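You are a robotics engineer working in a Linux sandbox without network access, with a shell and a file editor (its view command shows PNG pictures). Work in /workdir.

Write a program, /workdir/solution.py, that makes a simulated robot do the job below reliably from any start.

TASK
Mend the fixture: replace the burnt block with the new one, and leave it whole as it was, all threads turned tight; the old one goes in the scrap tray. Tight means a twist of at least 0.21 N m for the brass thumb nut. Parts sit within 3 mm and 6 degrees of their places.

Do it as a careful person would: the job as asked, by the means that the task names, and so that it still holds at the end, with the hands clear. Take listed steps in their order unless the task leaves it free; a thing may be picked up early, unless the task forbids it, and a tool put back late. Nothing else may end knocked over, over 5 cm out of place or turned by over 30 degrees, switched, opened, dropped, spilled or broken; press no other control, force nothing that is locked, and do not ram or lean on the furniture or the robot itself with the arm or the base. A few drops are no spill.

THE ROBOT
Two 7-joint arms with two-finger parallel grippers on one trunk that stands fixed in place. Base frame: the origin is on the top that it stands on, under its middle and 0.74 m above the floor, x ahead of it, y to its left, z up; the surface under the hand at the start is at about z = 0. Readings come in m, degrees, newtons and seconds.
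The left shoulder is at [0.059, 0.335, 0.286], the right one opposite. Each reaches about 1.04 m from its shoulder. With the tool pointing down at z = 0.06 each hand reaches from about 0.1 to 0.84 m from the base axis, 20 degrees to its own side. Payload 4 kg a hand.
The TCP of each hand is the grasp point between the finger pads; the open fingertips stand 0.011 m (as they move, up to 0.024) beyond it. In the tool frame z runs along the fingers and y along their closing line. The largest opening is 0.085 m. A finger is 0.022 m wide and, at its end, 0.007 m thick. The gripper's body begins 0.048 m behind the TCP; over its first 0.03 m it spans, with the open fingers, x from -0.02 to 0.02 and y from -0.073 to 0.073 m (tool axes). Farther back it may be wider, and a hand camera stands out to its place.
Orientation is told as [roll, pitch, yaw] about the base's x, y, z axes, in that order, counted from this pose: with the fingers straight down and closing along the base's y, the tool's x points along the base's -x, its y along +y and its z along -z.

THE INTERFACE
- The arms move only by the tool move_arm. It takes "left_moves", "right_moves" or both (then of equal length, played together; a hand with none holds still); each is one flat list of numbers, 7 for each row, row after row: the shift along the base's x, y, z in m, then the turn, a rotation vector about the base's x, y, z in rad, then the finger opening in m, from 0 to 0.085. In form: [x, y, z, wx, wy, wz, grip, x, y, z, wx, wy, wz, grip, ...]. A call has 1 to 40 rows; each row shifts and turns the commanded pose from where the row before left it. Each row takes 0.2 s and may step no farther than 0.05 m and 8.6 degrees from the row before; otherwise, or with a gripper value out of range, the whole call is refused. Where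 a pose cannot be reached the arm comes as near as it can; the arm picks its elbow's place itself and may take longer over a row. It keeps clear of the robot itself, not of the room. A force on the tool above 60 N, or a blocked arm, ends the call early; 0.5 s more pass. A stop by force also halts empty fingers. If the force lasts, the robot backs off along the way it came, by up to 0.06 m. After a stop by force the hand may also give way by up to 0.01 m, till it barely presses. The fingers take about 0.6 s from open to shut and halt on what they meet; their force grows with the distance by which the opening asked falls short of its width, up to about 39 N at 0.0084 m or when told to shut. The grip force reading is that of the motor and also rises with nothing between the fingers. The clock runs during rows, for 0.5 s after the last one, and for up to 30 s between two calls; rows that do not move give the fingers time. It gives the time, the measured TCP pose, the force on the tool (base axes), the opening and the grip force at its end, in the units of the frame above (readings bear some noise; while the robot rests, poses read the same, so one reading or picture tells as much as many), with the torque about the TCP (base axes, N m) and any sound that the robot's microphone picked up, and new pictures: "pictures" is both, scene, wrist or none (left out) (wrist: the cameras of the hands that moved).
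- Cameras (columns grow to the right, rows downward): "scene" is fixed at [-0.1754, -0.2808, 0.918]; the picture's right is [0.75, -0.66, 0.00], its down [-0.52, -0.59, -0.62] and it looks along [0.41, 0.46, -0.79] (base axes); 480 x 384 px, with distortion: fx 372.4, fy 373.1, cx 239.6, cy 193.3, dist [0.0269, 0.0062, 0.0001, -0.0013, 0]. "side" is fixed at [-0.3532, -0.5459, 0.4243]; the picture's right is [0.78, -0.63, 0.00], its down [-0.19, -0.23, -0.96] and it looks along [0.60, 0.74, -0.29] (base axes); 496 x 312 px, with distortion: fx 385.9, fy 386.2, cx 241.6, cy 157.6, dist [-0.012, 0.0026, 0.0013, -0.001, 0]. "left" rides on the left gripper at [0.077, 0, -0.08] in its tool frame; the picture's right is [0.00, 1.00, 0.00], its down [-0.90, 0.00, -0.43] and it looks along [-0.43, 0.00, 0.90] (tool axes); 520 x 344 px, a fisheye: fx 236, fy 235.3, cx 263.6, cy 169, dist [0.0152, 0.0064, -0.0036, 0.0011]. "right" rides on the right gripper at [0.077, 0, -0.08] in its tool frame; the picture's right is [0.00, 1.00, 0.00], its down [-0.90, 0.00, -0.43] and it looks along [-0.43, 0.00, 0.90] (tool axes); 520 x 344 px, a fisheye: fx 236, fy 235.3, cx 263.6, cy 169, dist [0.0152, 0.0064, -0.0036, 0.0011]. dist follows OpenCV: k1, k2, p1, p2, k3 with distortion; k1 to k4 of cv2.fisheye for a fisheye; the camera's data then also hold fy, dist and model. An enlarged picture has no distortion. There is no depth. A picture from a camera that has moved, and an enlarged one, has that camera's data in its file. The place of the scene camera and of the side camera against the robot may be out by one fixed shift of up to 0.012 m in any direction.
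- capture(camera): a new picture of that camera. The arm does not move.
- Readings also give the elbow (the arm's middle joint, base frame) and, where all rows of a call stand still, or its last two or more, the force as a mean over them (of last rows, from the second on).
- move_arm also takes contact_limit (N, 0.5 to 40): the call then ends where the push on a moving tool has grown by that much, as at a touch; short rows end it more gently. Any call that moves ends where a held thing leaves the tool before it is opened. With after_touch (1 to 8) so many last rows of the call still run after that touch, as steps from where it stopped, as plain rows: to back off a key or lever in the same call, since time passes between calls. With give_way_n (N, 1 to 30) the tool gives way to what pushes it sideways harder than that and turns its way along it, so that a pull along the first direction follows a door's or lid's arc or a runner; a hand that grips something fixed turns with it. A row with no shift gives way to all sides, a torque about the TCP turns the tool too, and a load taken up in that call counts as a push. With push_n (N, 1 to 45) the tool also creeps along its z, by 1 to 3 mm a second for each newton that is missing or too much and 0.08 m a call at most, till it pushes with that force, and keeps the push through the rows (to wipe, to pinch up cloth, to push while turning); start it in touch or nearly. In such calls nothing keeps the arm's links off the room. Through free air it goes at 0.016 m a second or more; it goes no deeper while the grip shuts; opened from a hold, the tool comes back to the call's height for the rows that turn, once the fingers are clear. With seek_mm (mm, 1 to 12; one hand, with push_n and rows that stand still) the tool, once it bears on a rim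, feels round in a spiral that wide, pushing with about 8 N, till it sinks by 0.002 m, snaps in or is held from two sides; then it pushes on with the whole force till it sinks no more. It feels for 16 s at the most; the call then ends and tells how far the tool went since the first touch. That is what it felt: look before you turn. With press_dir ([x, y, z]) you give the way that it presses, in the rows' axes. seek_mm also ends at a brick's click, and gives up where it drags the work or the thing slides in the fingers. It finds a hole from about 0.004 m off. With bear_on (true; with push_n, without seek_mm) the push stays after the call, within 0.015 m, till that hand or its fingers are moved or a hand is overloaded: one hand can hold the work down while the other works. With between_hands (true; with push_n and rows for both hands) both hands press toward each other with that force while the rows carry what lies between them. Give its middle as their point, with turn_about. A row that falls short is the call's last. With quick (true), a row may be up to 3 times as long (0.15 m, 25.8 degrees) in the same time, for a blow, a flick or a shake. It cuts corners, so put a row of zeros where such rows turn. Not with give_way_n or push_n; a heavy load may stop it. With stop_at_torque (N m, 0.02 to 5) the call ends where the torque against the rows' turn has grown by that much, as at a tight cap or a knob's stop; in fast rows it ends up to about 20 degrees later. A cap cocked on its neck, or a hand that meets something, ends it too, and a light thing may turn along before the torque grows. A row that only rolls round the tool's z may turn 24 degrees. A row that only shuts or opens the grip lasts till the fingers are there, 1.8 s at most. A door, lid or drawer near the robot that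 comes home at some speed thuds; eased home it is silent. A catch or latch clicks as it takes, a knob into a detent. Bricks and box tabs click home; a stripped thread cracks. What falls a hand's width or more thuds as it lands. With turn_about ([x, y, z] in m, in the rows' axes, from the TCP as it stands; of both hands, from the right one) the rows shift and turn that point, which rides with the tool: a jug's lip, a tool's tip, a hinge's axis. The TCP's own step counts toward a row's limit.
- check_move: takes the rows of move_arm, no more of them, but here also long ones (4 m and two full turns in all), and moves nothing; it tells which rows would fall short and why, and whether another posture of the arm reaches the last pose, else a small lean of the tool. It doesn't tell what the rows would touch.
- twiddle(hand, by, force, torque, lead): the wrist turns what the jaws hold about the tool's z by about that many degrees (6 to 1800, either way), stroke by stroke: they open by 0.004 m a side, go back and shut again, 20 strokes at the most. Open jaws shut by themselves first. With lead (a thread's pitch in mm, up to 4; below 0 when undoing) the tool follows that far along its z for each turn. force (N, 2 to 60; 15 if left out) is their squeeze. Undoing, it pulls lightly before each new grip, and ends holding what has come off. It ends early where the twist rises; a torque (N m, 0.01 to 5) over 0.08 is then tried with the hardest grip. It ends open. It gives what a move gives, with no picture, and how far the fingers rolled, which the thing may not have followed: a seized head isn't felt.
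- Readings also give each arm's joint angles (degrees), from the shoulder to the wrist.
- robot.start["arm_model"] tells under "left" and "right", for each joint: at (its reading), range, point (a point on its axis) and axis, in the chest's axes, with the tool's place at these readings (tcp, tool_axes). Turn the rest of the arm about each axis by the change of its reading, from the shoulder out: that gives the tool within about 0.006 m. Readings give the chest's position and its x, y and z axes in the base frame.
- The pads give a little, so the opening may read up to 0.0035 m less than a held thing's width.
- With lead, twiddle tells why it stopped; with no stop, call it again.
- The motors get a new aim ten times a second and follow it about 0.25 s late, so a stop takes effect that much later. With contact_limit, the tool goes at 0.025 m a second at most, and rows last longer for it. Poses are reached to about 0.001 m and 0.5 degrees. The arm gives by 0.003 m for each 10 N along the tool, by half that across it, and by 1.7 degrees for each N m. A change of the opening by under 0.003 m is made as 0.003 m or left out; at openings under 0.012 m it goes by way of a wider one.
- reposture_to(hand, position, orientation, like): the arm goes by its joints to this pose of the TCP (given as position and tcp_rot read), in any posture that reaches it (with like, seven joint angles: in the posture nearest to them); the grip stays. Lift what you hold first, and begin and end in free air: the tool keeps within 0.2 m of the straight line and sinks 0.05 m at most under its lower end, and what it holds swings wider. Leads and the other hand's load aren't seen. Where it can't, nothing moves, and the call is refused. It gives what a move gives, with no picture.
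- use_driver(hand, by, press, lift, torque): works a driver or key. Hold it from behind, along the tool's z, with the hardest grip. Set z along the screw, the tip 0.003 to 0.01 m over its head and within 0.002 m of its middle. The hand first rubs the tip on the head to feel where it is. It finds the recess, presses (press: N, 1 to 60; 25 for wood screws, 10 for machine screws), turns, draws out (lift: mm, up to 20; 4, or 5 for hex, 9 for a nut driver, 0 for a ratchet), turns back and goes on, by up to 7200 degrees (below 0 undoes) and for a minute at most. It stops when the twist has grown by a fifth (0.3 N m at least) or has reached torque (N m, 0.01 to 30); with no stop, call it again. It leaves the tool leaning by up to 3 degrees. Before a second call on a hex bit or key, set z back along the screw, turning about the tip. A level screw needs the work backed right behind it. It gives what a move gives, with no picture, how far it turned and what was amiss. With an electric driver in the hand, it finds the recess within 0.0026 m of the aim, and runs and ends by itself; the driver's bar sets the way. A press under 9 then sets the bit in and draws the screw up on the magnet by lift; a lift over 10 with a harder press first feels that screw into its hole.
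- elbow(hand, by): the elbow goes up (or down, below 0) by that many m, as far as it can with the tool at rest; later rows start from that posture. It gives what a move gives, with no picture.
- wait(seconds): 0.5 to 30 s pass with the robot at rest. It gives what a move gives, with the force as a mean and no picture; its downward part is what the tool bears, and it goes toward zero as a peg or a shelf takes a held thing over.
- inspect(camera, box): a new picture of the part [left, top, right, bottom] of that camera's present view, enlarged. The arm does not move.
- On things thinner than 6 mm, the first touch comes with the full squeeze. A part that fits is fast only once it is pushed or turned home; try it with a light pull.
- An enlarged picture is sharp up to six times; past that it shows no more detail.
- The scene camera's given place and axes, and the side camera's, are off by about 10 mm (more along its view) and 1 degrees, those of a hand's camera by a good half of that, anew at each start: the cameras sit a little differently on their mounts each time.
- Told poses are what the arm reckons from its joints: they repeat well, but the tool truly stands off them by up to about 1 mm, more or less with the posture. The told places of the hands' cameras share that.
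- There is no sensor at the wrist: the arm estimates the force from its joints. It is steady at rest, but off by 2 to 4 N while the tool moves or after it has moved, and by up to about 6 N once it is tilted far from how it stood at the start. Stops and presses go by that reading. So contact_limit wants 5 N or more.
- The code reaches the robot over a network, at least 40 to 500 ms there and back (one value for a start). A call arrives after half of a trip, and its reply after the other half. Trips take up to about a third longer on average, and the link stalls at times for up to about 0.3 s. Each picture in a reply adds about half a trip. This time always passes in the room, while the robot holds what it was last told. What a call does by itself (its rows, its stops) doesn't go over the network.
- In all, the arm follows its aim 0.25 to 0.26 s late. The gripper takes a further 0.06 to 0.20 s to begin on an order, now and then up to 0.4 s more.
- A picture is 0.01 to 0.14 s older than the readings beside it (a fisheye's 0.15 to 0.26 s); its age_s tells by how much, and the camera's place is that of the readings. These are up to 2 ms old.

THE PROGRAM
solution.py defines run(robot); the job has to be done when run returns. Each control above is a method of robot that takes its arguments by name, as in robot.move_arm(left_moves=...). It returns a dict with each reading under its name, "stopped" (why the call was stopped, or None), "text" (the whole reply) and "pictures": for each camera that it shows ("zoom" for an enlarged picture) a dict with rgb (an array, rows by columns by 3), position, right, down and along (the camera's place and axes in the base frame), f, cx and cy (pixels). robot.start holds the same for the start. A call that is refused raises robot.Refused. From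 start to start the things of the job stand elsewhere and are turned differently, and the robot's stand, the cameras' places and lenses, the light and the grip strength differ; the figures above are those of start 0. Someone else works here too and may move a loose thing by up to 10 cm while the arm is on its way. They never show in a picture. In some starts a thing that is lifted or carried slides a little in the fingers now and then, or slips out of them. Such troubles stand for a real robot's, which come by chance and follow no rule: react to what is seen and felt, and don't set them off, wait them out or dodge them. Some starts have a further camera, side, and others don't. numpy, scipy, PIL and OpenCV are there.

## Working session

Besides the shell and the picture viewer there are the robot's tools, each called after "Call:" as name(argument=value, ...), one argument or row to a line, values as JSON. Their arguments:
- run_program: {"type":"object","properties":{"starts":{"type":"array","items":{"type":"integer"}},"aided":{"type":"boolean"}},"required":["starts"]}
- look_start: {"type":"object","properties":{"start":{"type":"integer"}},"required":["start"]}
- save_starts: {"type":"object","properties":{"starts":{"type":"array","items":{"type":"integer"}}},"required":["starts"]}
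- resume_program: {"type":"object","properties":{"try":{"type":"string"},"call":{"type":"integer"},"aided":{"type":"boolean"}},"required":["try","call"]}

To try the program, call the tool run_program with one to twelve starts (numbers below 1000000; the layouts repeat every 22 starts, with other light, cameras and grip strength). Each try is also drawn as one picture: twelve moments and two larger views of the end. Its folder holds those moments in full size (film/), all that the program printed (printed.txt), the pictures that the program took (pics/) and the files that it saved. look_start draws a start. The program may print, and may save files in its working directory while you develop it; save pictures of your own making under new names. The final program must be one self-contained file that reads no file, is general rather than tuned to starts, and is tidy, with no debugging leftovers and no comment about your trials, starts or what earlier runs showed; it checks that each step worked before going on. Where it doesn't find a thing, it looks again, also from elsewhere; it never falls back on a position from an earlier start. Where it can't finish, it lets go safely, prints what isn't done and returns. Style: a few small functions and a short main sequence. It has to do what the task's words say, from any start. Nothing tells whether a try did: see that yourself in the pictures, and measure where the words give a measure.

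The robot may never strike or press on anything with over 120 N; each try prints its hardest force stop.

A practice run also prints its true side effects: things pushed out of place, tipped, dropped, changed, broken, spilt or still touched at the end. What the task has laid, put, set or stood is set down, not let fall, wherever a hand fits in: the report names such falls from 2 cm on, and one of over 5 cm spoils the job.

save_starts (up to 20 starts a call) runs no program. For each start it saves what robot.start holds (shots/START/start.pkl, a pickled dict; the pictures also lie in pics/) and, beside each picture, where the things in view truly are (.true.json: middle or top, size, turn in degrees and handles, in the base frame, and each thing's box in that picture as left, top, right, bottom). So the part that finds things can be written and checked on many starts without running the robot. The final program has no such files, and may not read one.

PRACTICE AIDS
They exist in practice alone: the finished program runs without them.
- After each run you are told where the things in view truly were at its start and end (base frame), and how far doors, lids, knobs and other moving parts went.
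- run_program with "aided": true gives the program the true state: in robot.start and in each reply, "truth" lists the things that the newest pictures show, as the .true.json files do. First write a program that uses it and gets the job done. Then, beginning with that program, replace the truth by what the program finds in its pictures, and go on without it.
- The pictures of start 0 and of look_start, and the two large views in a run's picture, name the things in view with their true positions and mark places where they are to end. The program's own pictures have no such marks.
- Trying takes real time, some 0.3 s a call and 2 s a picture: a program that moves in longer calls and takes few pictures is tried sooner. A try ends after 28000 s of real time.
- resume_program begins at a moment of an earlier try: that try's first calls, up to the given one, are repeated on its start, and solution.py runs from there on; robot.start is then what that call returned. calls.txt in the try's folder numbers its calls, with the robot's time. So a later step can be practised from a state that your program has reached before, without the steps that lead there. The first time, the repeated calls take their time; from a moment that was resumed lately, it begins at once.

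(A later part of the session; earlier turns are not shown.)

```bash
cd /workdir; ls; ls dev runs; cat dev/p_arm.py; cat dev/dbg.py; cat dev/e6.py
```

```text
dev
pics
runs
shots
solution.py
start0
dev:
dbg.py
e1.py
e2.py
e3.py
e4.py
e5.py
e6.py
kin.py
lay.py
lib0.py
m_left0.png
m_left1.png
m_right0.png
m_right1.png
m_scene0.png
m_scene1.png
m_side0.png
m_side1.png
mont.py
p_arm.py
post.py
reach.py
v.png

runs:
003_start0
004_start0
005_start0
006_start0
007_start0
008_start0
009_start0
010_start0
011_start1
011_start13
011_start15
011_start19
011_start4
011_start8
import cv2
import numpy as np
from scipy import ndimage
from scipy.spatial.transform import Rotation

# Poses are [x, y, z, roll, pitch, yaw] in m and rad, counted as the robot tells them.
DOWN = np.diag([-1.0, 1.0, -1.0])
OPEN, TRAVEL_Z = 0.085, 0.205
PILLARS = np.array([[0.06, 0.33], [0.0, 0.0], [0.06, -0.33]])  # left arm, mast, right arm


class Trouble(Exception):
    """A step did not work."""


def wrap(angle):
    return (angle + np.pi) % (2 * np.pi) - np.pi


def heading(angle):
    return np.array([np.cos(angle), np.sin(angle)])


def axes(pose):
    return Rotation.from_euler('xyz', pose[3:]).as_matrix()


def raised(pose, by):
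    return pose + [0, 0, by, 0, 0, 0]


def at_height(pose, z):
    return raised(pose, z - pose[2])


def detour(a, b, depth=2):
    """Points between a and b that lead round the front of the arms' feet and the mast."""
    way = b - a
    for pillar in sorted(PILLARS, key=lambda p: np.linalg.norm(p - a)):
        part = (pillar - a) @ way / max(way @ way, 1e-9)
        off = a + part * way - pillar
        if depth and 0.1 < part < 0.9 and np.linalg.norm(off) < 0.16:
            if (a[1] - pillar[1]) * (b[1] - pillar[1]) < 0:
                off = np.array([way[1], -way[0]]) * np.sign(way[1])
            via = pillar + 0.2 * off / np.linalg.norm(off)
            return detour(a, via, depth - 1) + [via] + detour(via, b, depth - 1)
    return []


class Arm:
    def __init__(self, robot, side):
        self.robot, self.side = robot, side
        model, chest = robot.start['arm_model'][side], np.array(robot.start['chest position'])
        self.zero, self.limits = np.radians(model['at']), np.radians(model['range'])
        self.points, self.hinges = np.array(model['point']) + chest, np.array(model['axis'])
        self.tool = np.array(model['tcp']) + chest, np.array(model['tool_axes']).T
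        self.foot = self.points[0, :2]
        self.sense = 1 if side == 'right' else -1
        self.gap = OPEN
        self.read(robot.start, new_aim=True)

    def read(self, reply, new_aim=False):
        get = lambda name: np.array(reply[self.side + '_' + name])
        self.reply, self.joints = reply, np.radians(get('joint angles'))
        self.force, self.opening = get('force'), float(get('opening'))
        self.pose = self.unwound(np.r_[get('position'), np.radians(get('tcp_rot'))], self.sense * self.joints[6])
        if new_aim or reply['stopped']:
            self.aim = self.pose.copy()
        log('  ', self.side[0], reply['time'], self.pose[:3].round(4), np.degrees(self.pose[3:]).round(1), 'F', self.force, 'o', self.opening, get('gripper_force'), 'q', get('joint angles').round().astype(int), reply['stopped'] or '', *[l for l in reply['text'].split('\n') if not l.startswith(('left', 'right', 'chest', 'time', 'stop'))]) #DBG
        return not reply['stopped']

    def bearing(self, pose):
        return np.arctan2(pose[1] - self.foot[1], pose[0] - self.foot[0])

    def unwound(self, pose, wrist=0.0):
        """The same pose, its yaw counted so that the last joint stands near that angle."""
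        middle = self.bearing(pose) - np.pi + wrist
        return np.r_[pose[:5], middle + wrap(pose[5] - middle)]

    def forward(self, joints):
        turn, shift, points, hinges = np.eye(3), np.zeros(3), [], []
        for point, hinge, angle in zip(self.points, self.hinges, joints - self.zero):
            points.append(turn @ point + shift)
            hinges.append(turn @ hinge)
            step = cv2.Rodrigues(hinge * angle)[0]
            shift, turn = shift + turn @ (point - step @ point), turn @ step
        return turn @ self.tool[0] + shift, turn @ self.tool[1], np.array(points), np.array(hinges)

    def posture(self, pose):
        """Joint angles for a pose with the elbow up, and how far they stay from their ends."""
        bearing, free = self.bearing(pose), [0, 1, 3, 4, 5, 6]
        joints = np.array([self.sense * bearing, 0.3, 0, 1.7, 0, 1.1, self.sense * wrap(pose[5] + np.pi - bearing)])
        for _ in range(25):
            place, turn, points, hinges = self.forward(joints)
            error = np.r_[pose[:3] - place, cv2.Rodrigues(axes(pose) @ DOWN @ turn.T)[0].ravel()]
            if np.abs(error).max() < 1e-4:
                return joints, np.minimum(joints - self.limits[:, 0], self.limits[:, 1] - joints).min()
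            step = np.linalg.lstsq(np.vstack([np.cross(hinges, place - points).T, hinges.T])[:, free], error, rcond=1e-3)[0]
            joints[free] += step * min(1, 0.4 / np.abs(step).max())
        return joints, -1.0

    def rows(self, path, gap, step, turn):
        rows, here = [], self.aim
        for goal in path:
            count = max(np.linalg.norm((goal - here)[:3]) / step, np.abs(goal - here)[3:].sum() / turn)
            poses = np.linspace(here, goal, int(count) + 2)
            turns = Rotation.from_euler('xyz', poses[:, 3:])
            rows += np.c_[np.diff(poses[:, :3].round(4), axis=0), (turns[1:] * turns[:-1].inv()).as_rotvec(),
                          np.full(len(poses) - 1, gap)].tolist()
            here = goal
        return rows

    def play(self, rows, end, **options):
        """Runs the rows; False if they were stopped."""
        self.aim, self.gap = end, rows[-1][6]
        for i in range(0, len(rows), 40):
            moves = {self.side + '_moves': sum(rows[i:i + 40], [])}
            if not self.read(self.robot.move_arm(**moves, **options)):
                return False
        return True

    def move(self, *path, gap=None, step=0.04, turn=0.14, **options):
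        return self.play(self.rows(path, self.gap if gap is None else gap, step, turn), path[-1], **options)

    def grip(self, gap):
        self.move(self.aim, gap=gap)

    def can(self, *path, gap=None):
        rows = self.rows(path, self.gap if gap is None else gap, 0.3, 0.8)
        text = self.robot.check_move(**{self.side + '_moves': sum(rows, [])})['text']
        if 'fall short' in text: log('   check', self.side, path[-1].round(3), text[:150]) #DBG
        return 'fall short' not in text

    def route(self, goal, start=None):
        """Up, across and down to the goal."""
        start, goal = self.aim if start is None else start, self.unwound(goal)
        corners = np.array([start[:2], *detour(start[:2], goal[:2]), goal[:2]])
        covered = np.r_[0, np.cumsum(np.linalg.norm(np.diff(corners, axis=0), axis=1) + 1e-6)]
        a, b = (at_height(p, max(p[2], TRAVEL_Z)) for p in (start, goal))
        path = [np.r_[corner, (a + part * (b - a))[2:]] for corner, part in zip(corners, covered / covered[-1])]
        return path[int(start[2] >= TRAVEL_Z):] + [goal] * int(goal[2] < TRAVEL_Z)

    def reposture(self, pose):
        self.read(self.robot.reposture_to(hand=self.side, position=pose[:3].tolist(), orientation=np.degrees(wrap(pose[3:])).tolist(),
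                                          like=np.degrees(self.posture(pose)[0]).tolist()), new_aim=True)

    def park(self):
        """Draws the hand in and folds the arm up over its own foot, the camera looking at the bench."""
        home = self.unwound(np.r_[self.foot + [0.21, 0], 0.45, 0, 0, np.pi])
        wrist = self.aim[5] + np.pi - self.bearing(self.aim)
        near = np.r_[min(self.aim[0], home[0]), self.aim[1], max(self.aim[2], 0.38), self.aim[3:]]
        self.move(*self.route(home, self.unwound(near, wrist) - [0, 0, 0, 0, 0, 0.25 * wrist]) if 0 else
                  [near - [0, 0, 0, 0, 0, 0.25 * wrist]] + self.route(home, near - [0, 0, 0, 0, 0, 0.25 * wrist]))
        self.reposture(home + [0.02, 0, 0.13, 0, 0.35, 0])
import time
def log(*a): print(*a)
def truth(arm,name):
    return [t for t in arm.reply.get('truth',[]) if t['name']==name and 'centre' in t]
def run(robot):
    arms=[Arm(robot,s) for s in ('left','right')]
    for a in arms: a.park()
    for c in ('left','right','scene'): r=robot.capture(camera=c)
    b=[t for t in r['truth'] if t['name']=='new block'][0]; print(b)
    for k in range(6):
        c=np.array(b['centre']); y=np.radians(b['yaw'])
        cands=[]
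        for a in arms:
            for f in range(4):
                g=a.unwound(np.r_[c[:2],0.03,0,0,y+f*np.pi/2])
                m=min(a.posture(g)[1],a.posture(at_height(g,TRAVEL_Z))[1])
                if m>0.05: cands.append((f%2,-m,a,g))
        cands.sort(key=lambda t:t[:2])
        for f,m,a,g in cands:
            if a.can(*a.route(g),gap=0.085 if f else 0.06): break
        else:
            print('RESULT none'); return
        a.move(*a.route(raised(g,0.06)),gap=0.085 if f else 0.06)
        a.reply=robot.capture(camera=a.side)
        b2=truth(a,'new block')[0]
        if np.linalg.norm(np.array(b2['centre'])-c)>0.003:
            print('RESULT moved',b['centre'],b['yaw'],b2['centre'],b2['yaw'],k); b=b2; continue
        a.move(g); a.grip(0.02)
        def rel(tag):
            t=truth(a,'new block')
            if not t: print('RESULT lost',tag); return
            t=t[0]; d=(axes(a.pose)@DOWN).T@(np.array(t['centre'])-a.pose[:3])
            print('REL',k,tag,(d*1000).round(),t['tilt'],round(np.degrees(wrap(np.radians(t['yaw'])-a.pose[5]))),t['centre'],a.opening)
        rel('grip')
        ok=a.move(at_height(g,TRAVEL_Z)); rel('up')
        far=np.r_[0.22,np.sign(c[1])*0.15,TRAVEL_Z,g[3:]]
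        if ok: ok=a.move(*a.route(far)); rel('far')
        if ok: ok=a.move(*a.route(raised(g,0.02))); rel('back')
        if ok: ok=a.move(g,contact_limit=12); rel('down')
        a.grip(0.085 if f else 0.06); a.move(at_height(a.aim,0.2))
        for cam in ('scene',a.side): a.reply=robot.capture(camera=cam)
        b=truth(a,'new block')[0]
        if not ok: print('RESULT after',b)
        if b['tilt']>10: return
```

```bash
cd /workdir; ls -la --time-style=full-iso runs/011_start*/printed.txt; for s in 1 4 8 13 15 19; do echo == $s; tail -1 runs/011_start$s/calls.txt | cut -c1-150; grep -E "^(REL|RESULT)" runs/011_start$s/printed.txt | cut -c1-140| head -40; done; ls runs/011_start1 runs/011_start1/pics; nproc; free -g
```

```text
-rw-r--r-- 1 agent agent  9896 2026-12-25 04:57:23.535761419 +0000 runs/011_start1/printed.txt
-rw-r--r-- 1 agent agent 11331 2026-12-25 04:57:26.964109101 +0000 runs/011_start13/printed.txt
-rw-r--r-- 1 agent agent  9842 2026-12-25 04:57:23.046647007 +0000 runs/011_start15/printed.txt
-rw-r--r-- 1 agent agent  1732 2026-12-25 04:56:29.838471672 +0000 runs/011_start19/printed.txt
-rw-r--r-- 1 agent agent  3492 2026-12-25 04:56:25.150644565 +0000 runs/011_start4/printed.txt
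-rw-r--r-- 1 agent agent 10324 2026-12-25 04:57:41.003620773 +0000 runs/011_start8/printed.txt
== 1
85 128.3 s capture
REL 0 grip [-1. -0. 16.] 0 0 [0.022, -0.139, 0.015] 0.0401
REL 0 up [-1.  0. 16.] 0 0 [0.021, -0.139, 0.189] 0.0401
REL 0 far [-0.  0. 16.] 0 0 [0.221, -0.15, 0.189] 0.0401
REL 0 back [-1. -0. 16.] 0 0 [0.021, -0.139, 0.034] 0.0401
REL 0 down [-1. -0. 16.] 0 0 [0.021, -0.139, 0.015] 0.0401
REL 1 grip [ 0.  0. 15.] 0 0 [0.021, -0.139, 0.015] 0.0401
REL 1 up [ 1. -1. 15.] 0 0 [0.023, -0.138, 0.19] 0.0401
REL 1 far [ 1. -0. 15.] 0 0 [0.221, -0.15, 0.19] 0.0401
REL 1 back [ 0. -0. 15.] 0 0 [0.022, -0.14, 0.035] 0.0401
REL 1 down [ 1.  0. 15.] 0 0 [0.022, -0.139, 0.015] 0.0401
REL 2 grip [70. 41. 15.] 0 -40 [0.085, -0.19, 0.015] 0.0199
REL 2 up [ 70.  42. 190.] 0 -40 [0.085, -0.19, 0.015] 0.0199
REL 2 far [-127.   58.  190.] 0 -40 [0.085, -0.19, 0.015] 0.0199
REL 2 back [69. 42. 35.] 0 -40 [0.085, -0.19, 0.015] 0.0199
REL 2 down [69. 42. 14.] 0 -40 [0.085, -0.19, 0.015] 0.0199
REL 3 grip [ 0.  0. 15.] 0 0 [0.085, -0.19, 0.015] 0.0401
REL 3 up [-1. -0. 15.] 0 0 [0.085, -0.189, 0.19] 0.0401
REL 3 far [-0. -0. 15.] 0 0 [0.221, -0.149, 0.19] 0.0401
REL 3 back [-0.  0. 15.] 0 0 [0.084, -0.19, 0.035] 0.0401
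REL 3 down [ 0.  0. 15.] 0 0 [0.085, -0.19, 0.015] 0.0401
REL 4 grip [ 0. -0. 15.] 0 0 [0.085, -0.19, 0.015] 0.0401
REL 4 up [-1.  0. 15.] 0 0 [0.085, -0.189, 0.19] 0.0401
REL 4 far [-0.  0. 16.] 0 0 [0.22, -0.15, 0.189] 0.0401
REL 4 back [-0. -0. 15.] 0 0 [0.084, -0.19, 0.035] 0.0401
REL 4 down [-1.  0. 16.] 0 1 [0.084, -0.19, 0.015] 0.0401
REL 5 grip [-0.  0. 15.] 0 0 [0.085, -0.19, 0.015] 0.0401
REL 5 up [-1. -0. 15.] 0 0 [0.085, -0.189, 0.191] 0.0401
REL 5 far [-0.  0. 15.] 0 0 [0.22, -0.15, 0.191] 0.0401
REL 5 back [-1.  0. 14.] 0 0 [0.084, -0.19, 0.036] 0.0401
REL 5 down [-0.  0. 15.] 0 0 [0.085, -0.19, 0.015] 0.0401
== 4
27 43.5 s check_move
REL 0 grip [ 0. -0. 15.] 0 0 [0.038, 0.203, 0.015] 0.04
REL 0 up [-0. -0. 15.] 0 0 [0.038, 0.203, 0.19] 0.04
REL 0 far [ 0.  0. 15.] 0 0 [0.101, 0.185, 0.19] 0.04
REL 0 back [ 0.  0. 15.] 0 0 [0.011, 0.211, 0.19] 0.04
REL 0 down [-0.  0. 15.] 0 0 [0.011, 0.211, 0.17] 0.04
RESULT none
== 8
86 131.4 s capture
REL 0 grip [-0.  1. 15.] 0 0 [-0.005, -0.223, 0.015] 0.0399
REL 0 up [ 1. -0. 15.] 0 0 [-0.005, -0.222, 0.19] 0.0399
REL 0 far [ 1.  0. 15.] 0 0 [0.22, -0.149, 0.189] 0.0399
REL 0 back [ 0.  0. 14.] 0 0 [-0.005, -0.223, 0.035] 0.0399
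REL 0 down [ 0. -0. 15.] 0 0 [-0.005, -0.223, 0.015] 0.0399
REL 1 grip [ 1. -0. 15.] 0 0 [-0.005, -0.223, 0.015] 0.0399
REL 1 up [ 1.  0. 14.] 0 0 [-0.004, -0.222, 0.19] 0.0399
REL 1 far [ 1.  1. 14.] 0 0 [0.221, -0.149, 0.19] 0.0399
REL 1 back [ -8.  49. 189.] 0 0 [0.049, -0.139, 0.015] 0.0201
RESULT after {'name': 'new block', 'centre': [0.049, -0.139, 0.015], 'size': [0.072, 0.04, 0.03], 'yaw': -71.0, 'tilt': 0, 'foot_top_z': [0.
REL 2 grip [ 0. -1. 16.] 0 180 [0.049, -0.139, 0.015] 0.0399
REL 2 up [ 1.  0. 15.] 0 180 [0.049, -0.138, 0.19] 0.0399
REL 2 far [ 1. -0. 16.] 0 180 [0.22, -0.15, 0.189] 0.0399
REL 2 back [ 1.  0. 16.] 0 180 [0.049, -0.139, 0.034] 0.0399
REL 2 down [ 0. -1. 15.] 0 180 [0.049, -0.139, 0.015] 0.0399
REL 3 grip [ 1. -0. 15.] 0 180 [0.049, -0.139, 0.015] 0.0399
REL 3 up [ 1. -0. 15.] 0 180 [0.049, -0.139, 0.19] 0.0399
REL 3 far [ 1.  0. 15.] 0 180 [0.22, -0.151, 0.189] 0.0399
REL 3 back [ 1. -0. 15.] 0 180 [0.049, -0.14, 0.035] 0.0399
REL 3 down [ 1. -0. 15.] 0 180 [0.049, -0.14, 0.015] 0.0399
REL 4 grip [ 0.  0. 15.] 0 180 [0.049, -0.14, 0.015] 0.0399
REL 4 up [ 1. -0. 15.] 0 180 [0.049, -0.14, 0.191] 0.0399
REL 4 far [-0. -0. 15.] 0 180 [0.22, -0.149, 0.19] 0.0399
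REL 4 back [-0.  0. 15.] 0 180 [0.048, -0.14, 0.035] 0.0399
REL 4 down [ 1. -0. 15.] 0 180 [0.049, -0.14, 0.015] 0.0399
REL 5 grip [ 1. -0. 15.] 0 180 [0.049, -0.14, 0.015] 0.0399
REL 5 up [ 0. -0. 16.] 0 180 [0.049, -0.139, 0.19] 0.0399
REL 5 far [ 1. -0. 15.] 0 180 [0.22, -0.15, 0.19] 0.0399
REL 5 back [ 0.  0. 15.] 0 180 [0.048, -0.14, 0.035] 0.0399
REL 5 down [ 1. -0. 16.] 0 180 [0.049, -0.14, 0.015] 0.0399
== 13
91 135.3 s capture
REL 0 grip [-0. -0. 15.] 0 0 [0.104, -0.185, 0.015] 0.04
REL 0 up [-0. -0. 16.] 0 0 [0.104, -0.185, 0.19] 0.04
REL 0 far [ 0.  0. 16.] 0 0 [0.22, -0.15, 0.189] 0.04
REL 0 back [ 0. -1. 15.] 0 0 [0.104, -0.185, 0.035] 0.04
REL 0 down [ 0. -0. 16.] 0 0 [0.104, -0.185, 0.015] 0.04
REL 1 grip [ 1.  0. 16.] 0 0 [0.104, -0.185, 0.015] 0.04
REL 1 up [-0.  0. 15.] 0 0 [0.104, -0.185, 0.189] 0.04
REL 1 far [-0. -0. 16.] 0 0 [0.22, -0.15, 0.189] 0.04
REL 1 back [ 0.  0. 16.] 0 0 [0.104, -0.185, 0.034] 0.04
REL 1 down [ 0. -0. 16.] 0 0 [0.104, -0.185, 0.015] 0.04
REL 2 grip [ 0. -1. 16.] 0 0 [0.104, -0.185, 0.015] 0.04
REL 2 up [ 1. -0. 15.] 0 0 [0.104, -0.184, 0.19] 0.04
REL 2 far [ 0. -0. 16.] 0 0 [0.219, -0.15, 0.189] 0.04
REL 2 back [ 0.  0. 16.] 0 0 [0.104, -0.185, 0.034] 0.04
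REL 2 down [ 0. -1. 16.] 0 0 [0.104, -0.185, 0.015] 0.04
REL 3 grip [ 0.  0. 15.] 0 0 [0.104, -0.185, 0.015] 0.04
REL 3 up [ 0. -0. 15.] 0 0 [0.103, -0.184, 0.191] 0.04
REL 3 far [ 0. -0. 15.] 0 0 [0.22, -0.149, 0.19] 0.04
REL 3 back [ 1.  0. 15.] 0 0 [0.104, -0.185, 0.035] 0.04
REL 3 down [ 0. -0. 15.] 0 0 [0.104, -0.185, 0.015] 0.04
REL 4 grip [ 0. -0. 16.] 0 0 [0.104, -0.185, 0.015] 0.04
REL 4 up [-0.  0. 16.] 0 0 [0.104, -0.185, 0.19] 0.04
REL 4 far [ 1. -0. 16.] 0 0 [0.22, -0.15, 0.19] 0.04
REL 4 back [ 1. -1. 16.] 0 0 [0.103, -0.185, 0.035] 0.04
REL 4 down [ 0. -0. 16.] 0 0 [0.104, -0.185, 0.015] 0.04
REL 5 grip [-0. -0. 15.] 0 0 [0.104, -0.185, 0.015] 0.04
REL 5 up [-0. -1. 15.] 0 0 [0.103, -0.185, 0.191] 0.04
REL 5 far [-0.  0. 15.] 0 0 [0.22, -0.15, 0.19] 0.04
REL 5 back [-1.  0. 15.] 0 0 [0.104, -0.186, 0.035] 0.04
REL 5 down [-0. -0. 15.] 0 0 [0.104, -0.185, 0.015] 0.04
== 15
78 119.5 s capture
REL 0 grip [ 1.  0. 16.] 0 0 [0.066, -0.197, 0.015] 0.04
REL 0 up [ 0.  1. 16.] 0 0 [0.066, -0.198, 0.19] 0.04
REL 0 far [ 1.  0. 16.] 0 0 [0.22, -0.15, 0.189] 0.04
REL 0 back [ 0. -0. 20.] 0 0 [0.065, -0.198, 0.03] 0.04
REL 0 down [ 1.  0. 20.] 0 0 [0.066, -0.198, 0.015] 0.04
REL 1 grip [-0. -0. 16.] 0 0 [0.065, -0.198, 0.015] 0.04
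REL 1 up [-0.  0. 15.] 0 0 [0.065, -0.199, 0.19] 0.04
REL 1 far [-0.  1. 15.] 0 0 [0.22, -0.151, 0.19] 0.04
REL 1 back [-0.  0. 19.] 0 0 [0.065, -0.199, 0.031] 0.04
REL 1 down [-0. -1. 19.] 0 0 [0.065, -0.198, 0.015] 0.04
REL 2 grip [-0. -0. 16.] 0 0 [0.065, -0.198, 0.015] 0.04
REL 2 up [-0. -1. 16.] 0 0 [0.064, -0.198, 0.19] 0.04
REL 2 far [ 0.  0. 16.] 0 0 [0.22, -0.15, 0.19] 0.04
REL 2 back [-0. -0. 16.] 0 0 [0.064, -0.199, 0.035] 0.04
REL 2 down [ 0. -0. 16.] 0 0 [0.064, -0.198, 0.015] 0.04
REL 3 grip [ 0.  0. 16.] 0 0 [0.064, -0.198, 0.015] 0.04
REL 3 up [-0.  0. 16.] 0 0 [0.063, -0.198, 0.19] 0.04
REL 3 far [-0.  0. 21.] 0 0 [0.22, -0.15, 0.185] 0.04
REL 3 back [ 1.  0. 23.] 1 0 [0.064, -0.198, 0.027] 0.04
REL 3 down [ 0. -0. 24.] 0 0 [0.063, -0.198, 0.015] 0.04
RESULT after {'name': 'new block', 'centre': [0.063, -0.198, 0.015], 'size': [0.072, 0.04, 0.03], 'yaw': -117.0, 'tilt': 0, 'foot_top_z': [0
REL 4 grip [-1. -0. 16.] 0 0 [0.063, -0.198, 0.015] 0.04
REL 4 up [  0.   1. 164.] 0 -12 [0.064, -0.199, 0.015] 0.0198
RESULT after {'name': 'new block', 'centre': [0.064, -0.199, 0.015], 'size': [0.072, 0.04, 0.03], 'yaw': -129.0, 'tilt': 0, 'foot_top_z': [0
RESULT moved [0.064, -0.199, 0.015] -129.0 [0.103, -0.236, 0.015] -125.0 5
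== 19
11 21.1 s check_move
RESULT none
runs/011_start1:
calls.txt
film
film.png
pics
printed.txt
solution.py

runs/011_start1/pics:
000_left.json
000_left.png
000_right.json
000_right.png
000_scene.json
000_scene.png
000_side.json
000_side.png
008_left.json
008_left.png
009_right.json
009_right.png
010_scene.json
010_scene.png
014_left.json
014_left.png
025_scene.json
025_scene.png
026_left.json
026_left.png
029_left.json
029_left.png
040_scene.json
040_scene.png
041_left.json
041_left.png
044_left.json
044_left.png
056_scene.json
056_scene.png
057_left.json
057_left.png
060_left.json
060_left.png
071_scene.json
071_scene.png
072_left.json
072_left.png
075_left.json
075_left.png
086_scene.json
086_scene.png
087_left.json
087_left.png
090_left.json
090_left.png
101_scene.json
101_scene.png
102_left.json
102_left.png
2
               total        used        free      shared  buff/cache   available
Mem:               3           0           3           0           0           3
Swap:              0           0           0
```

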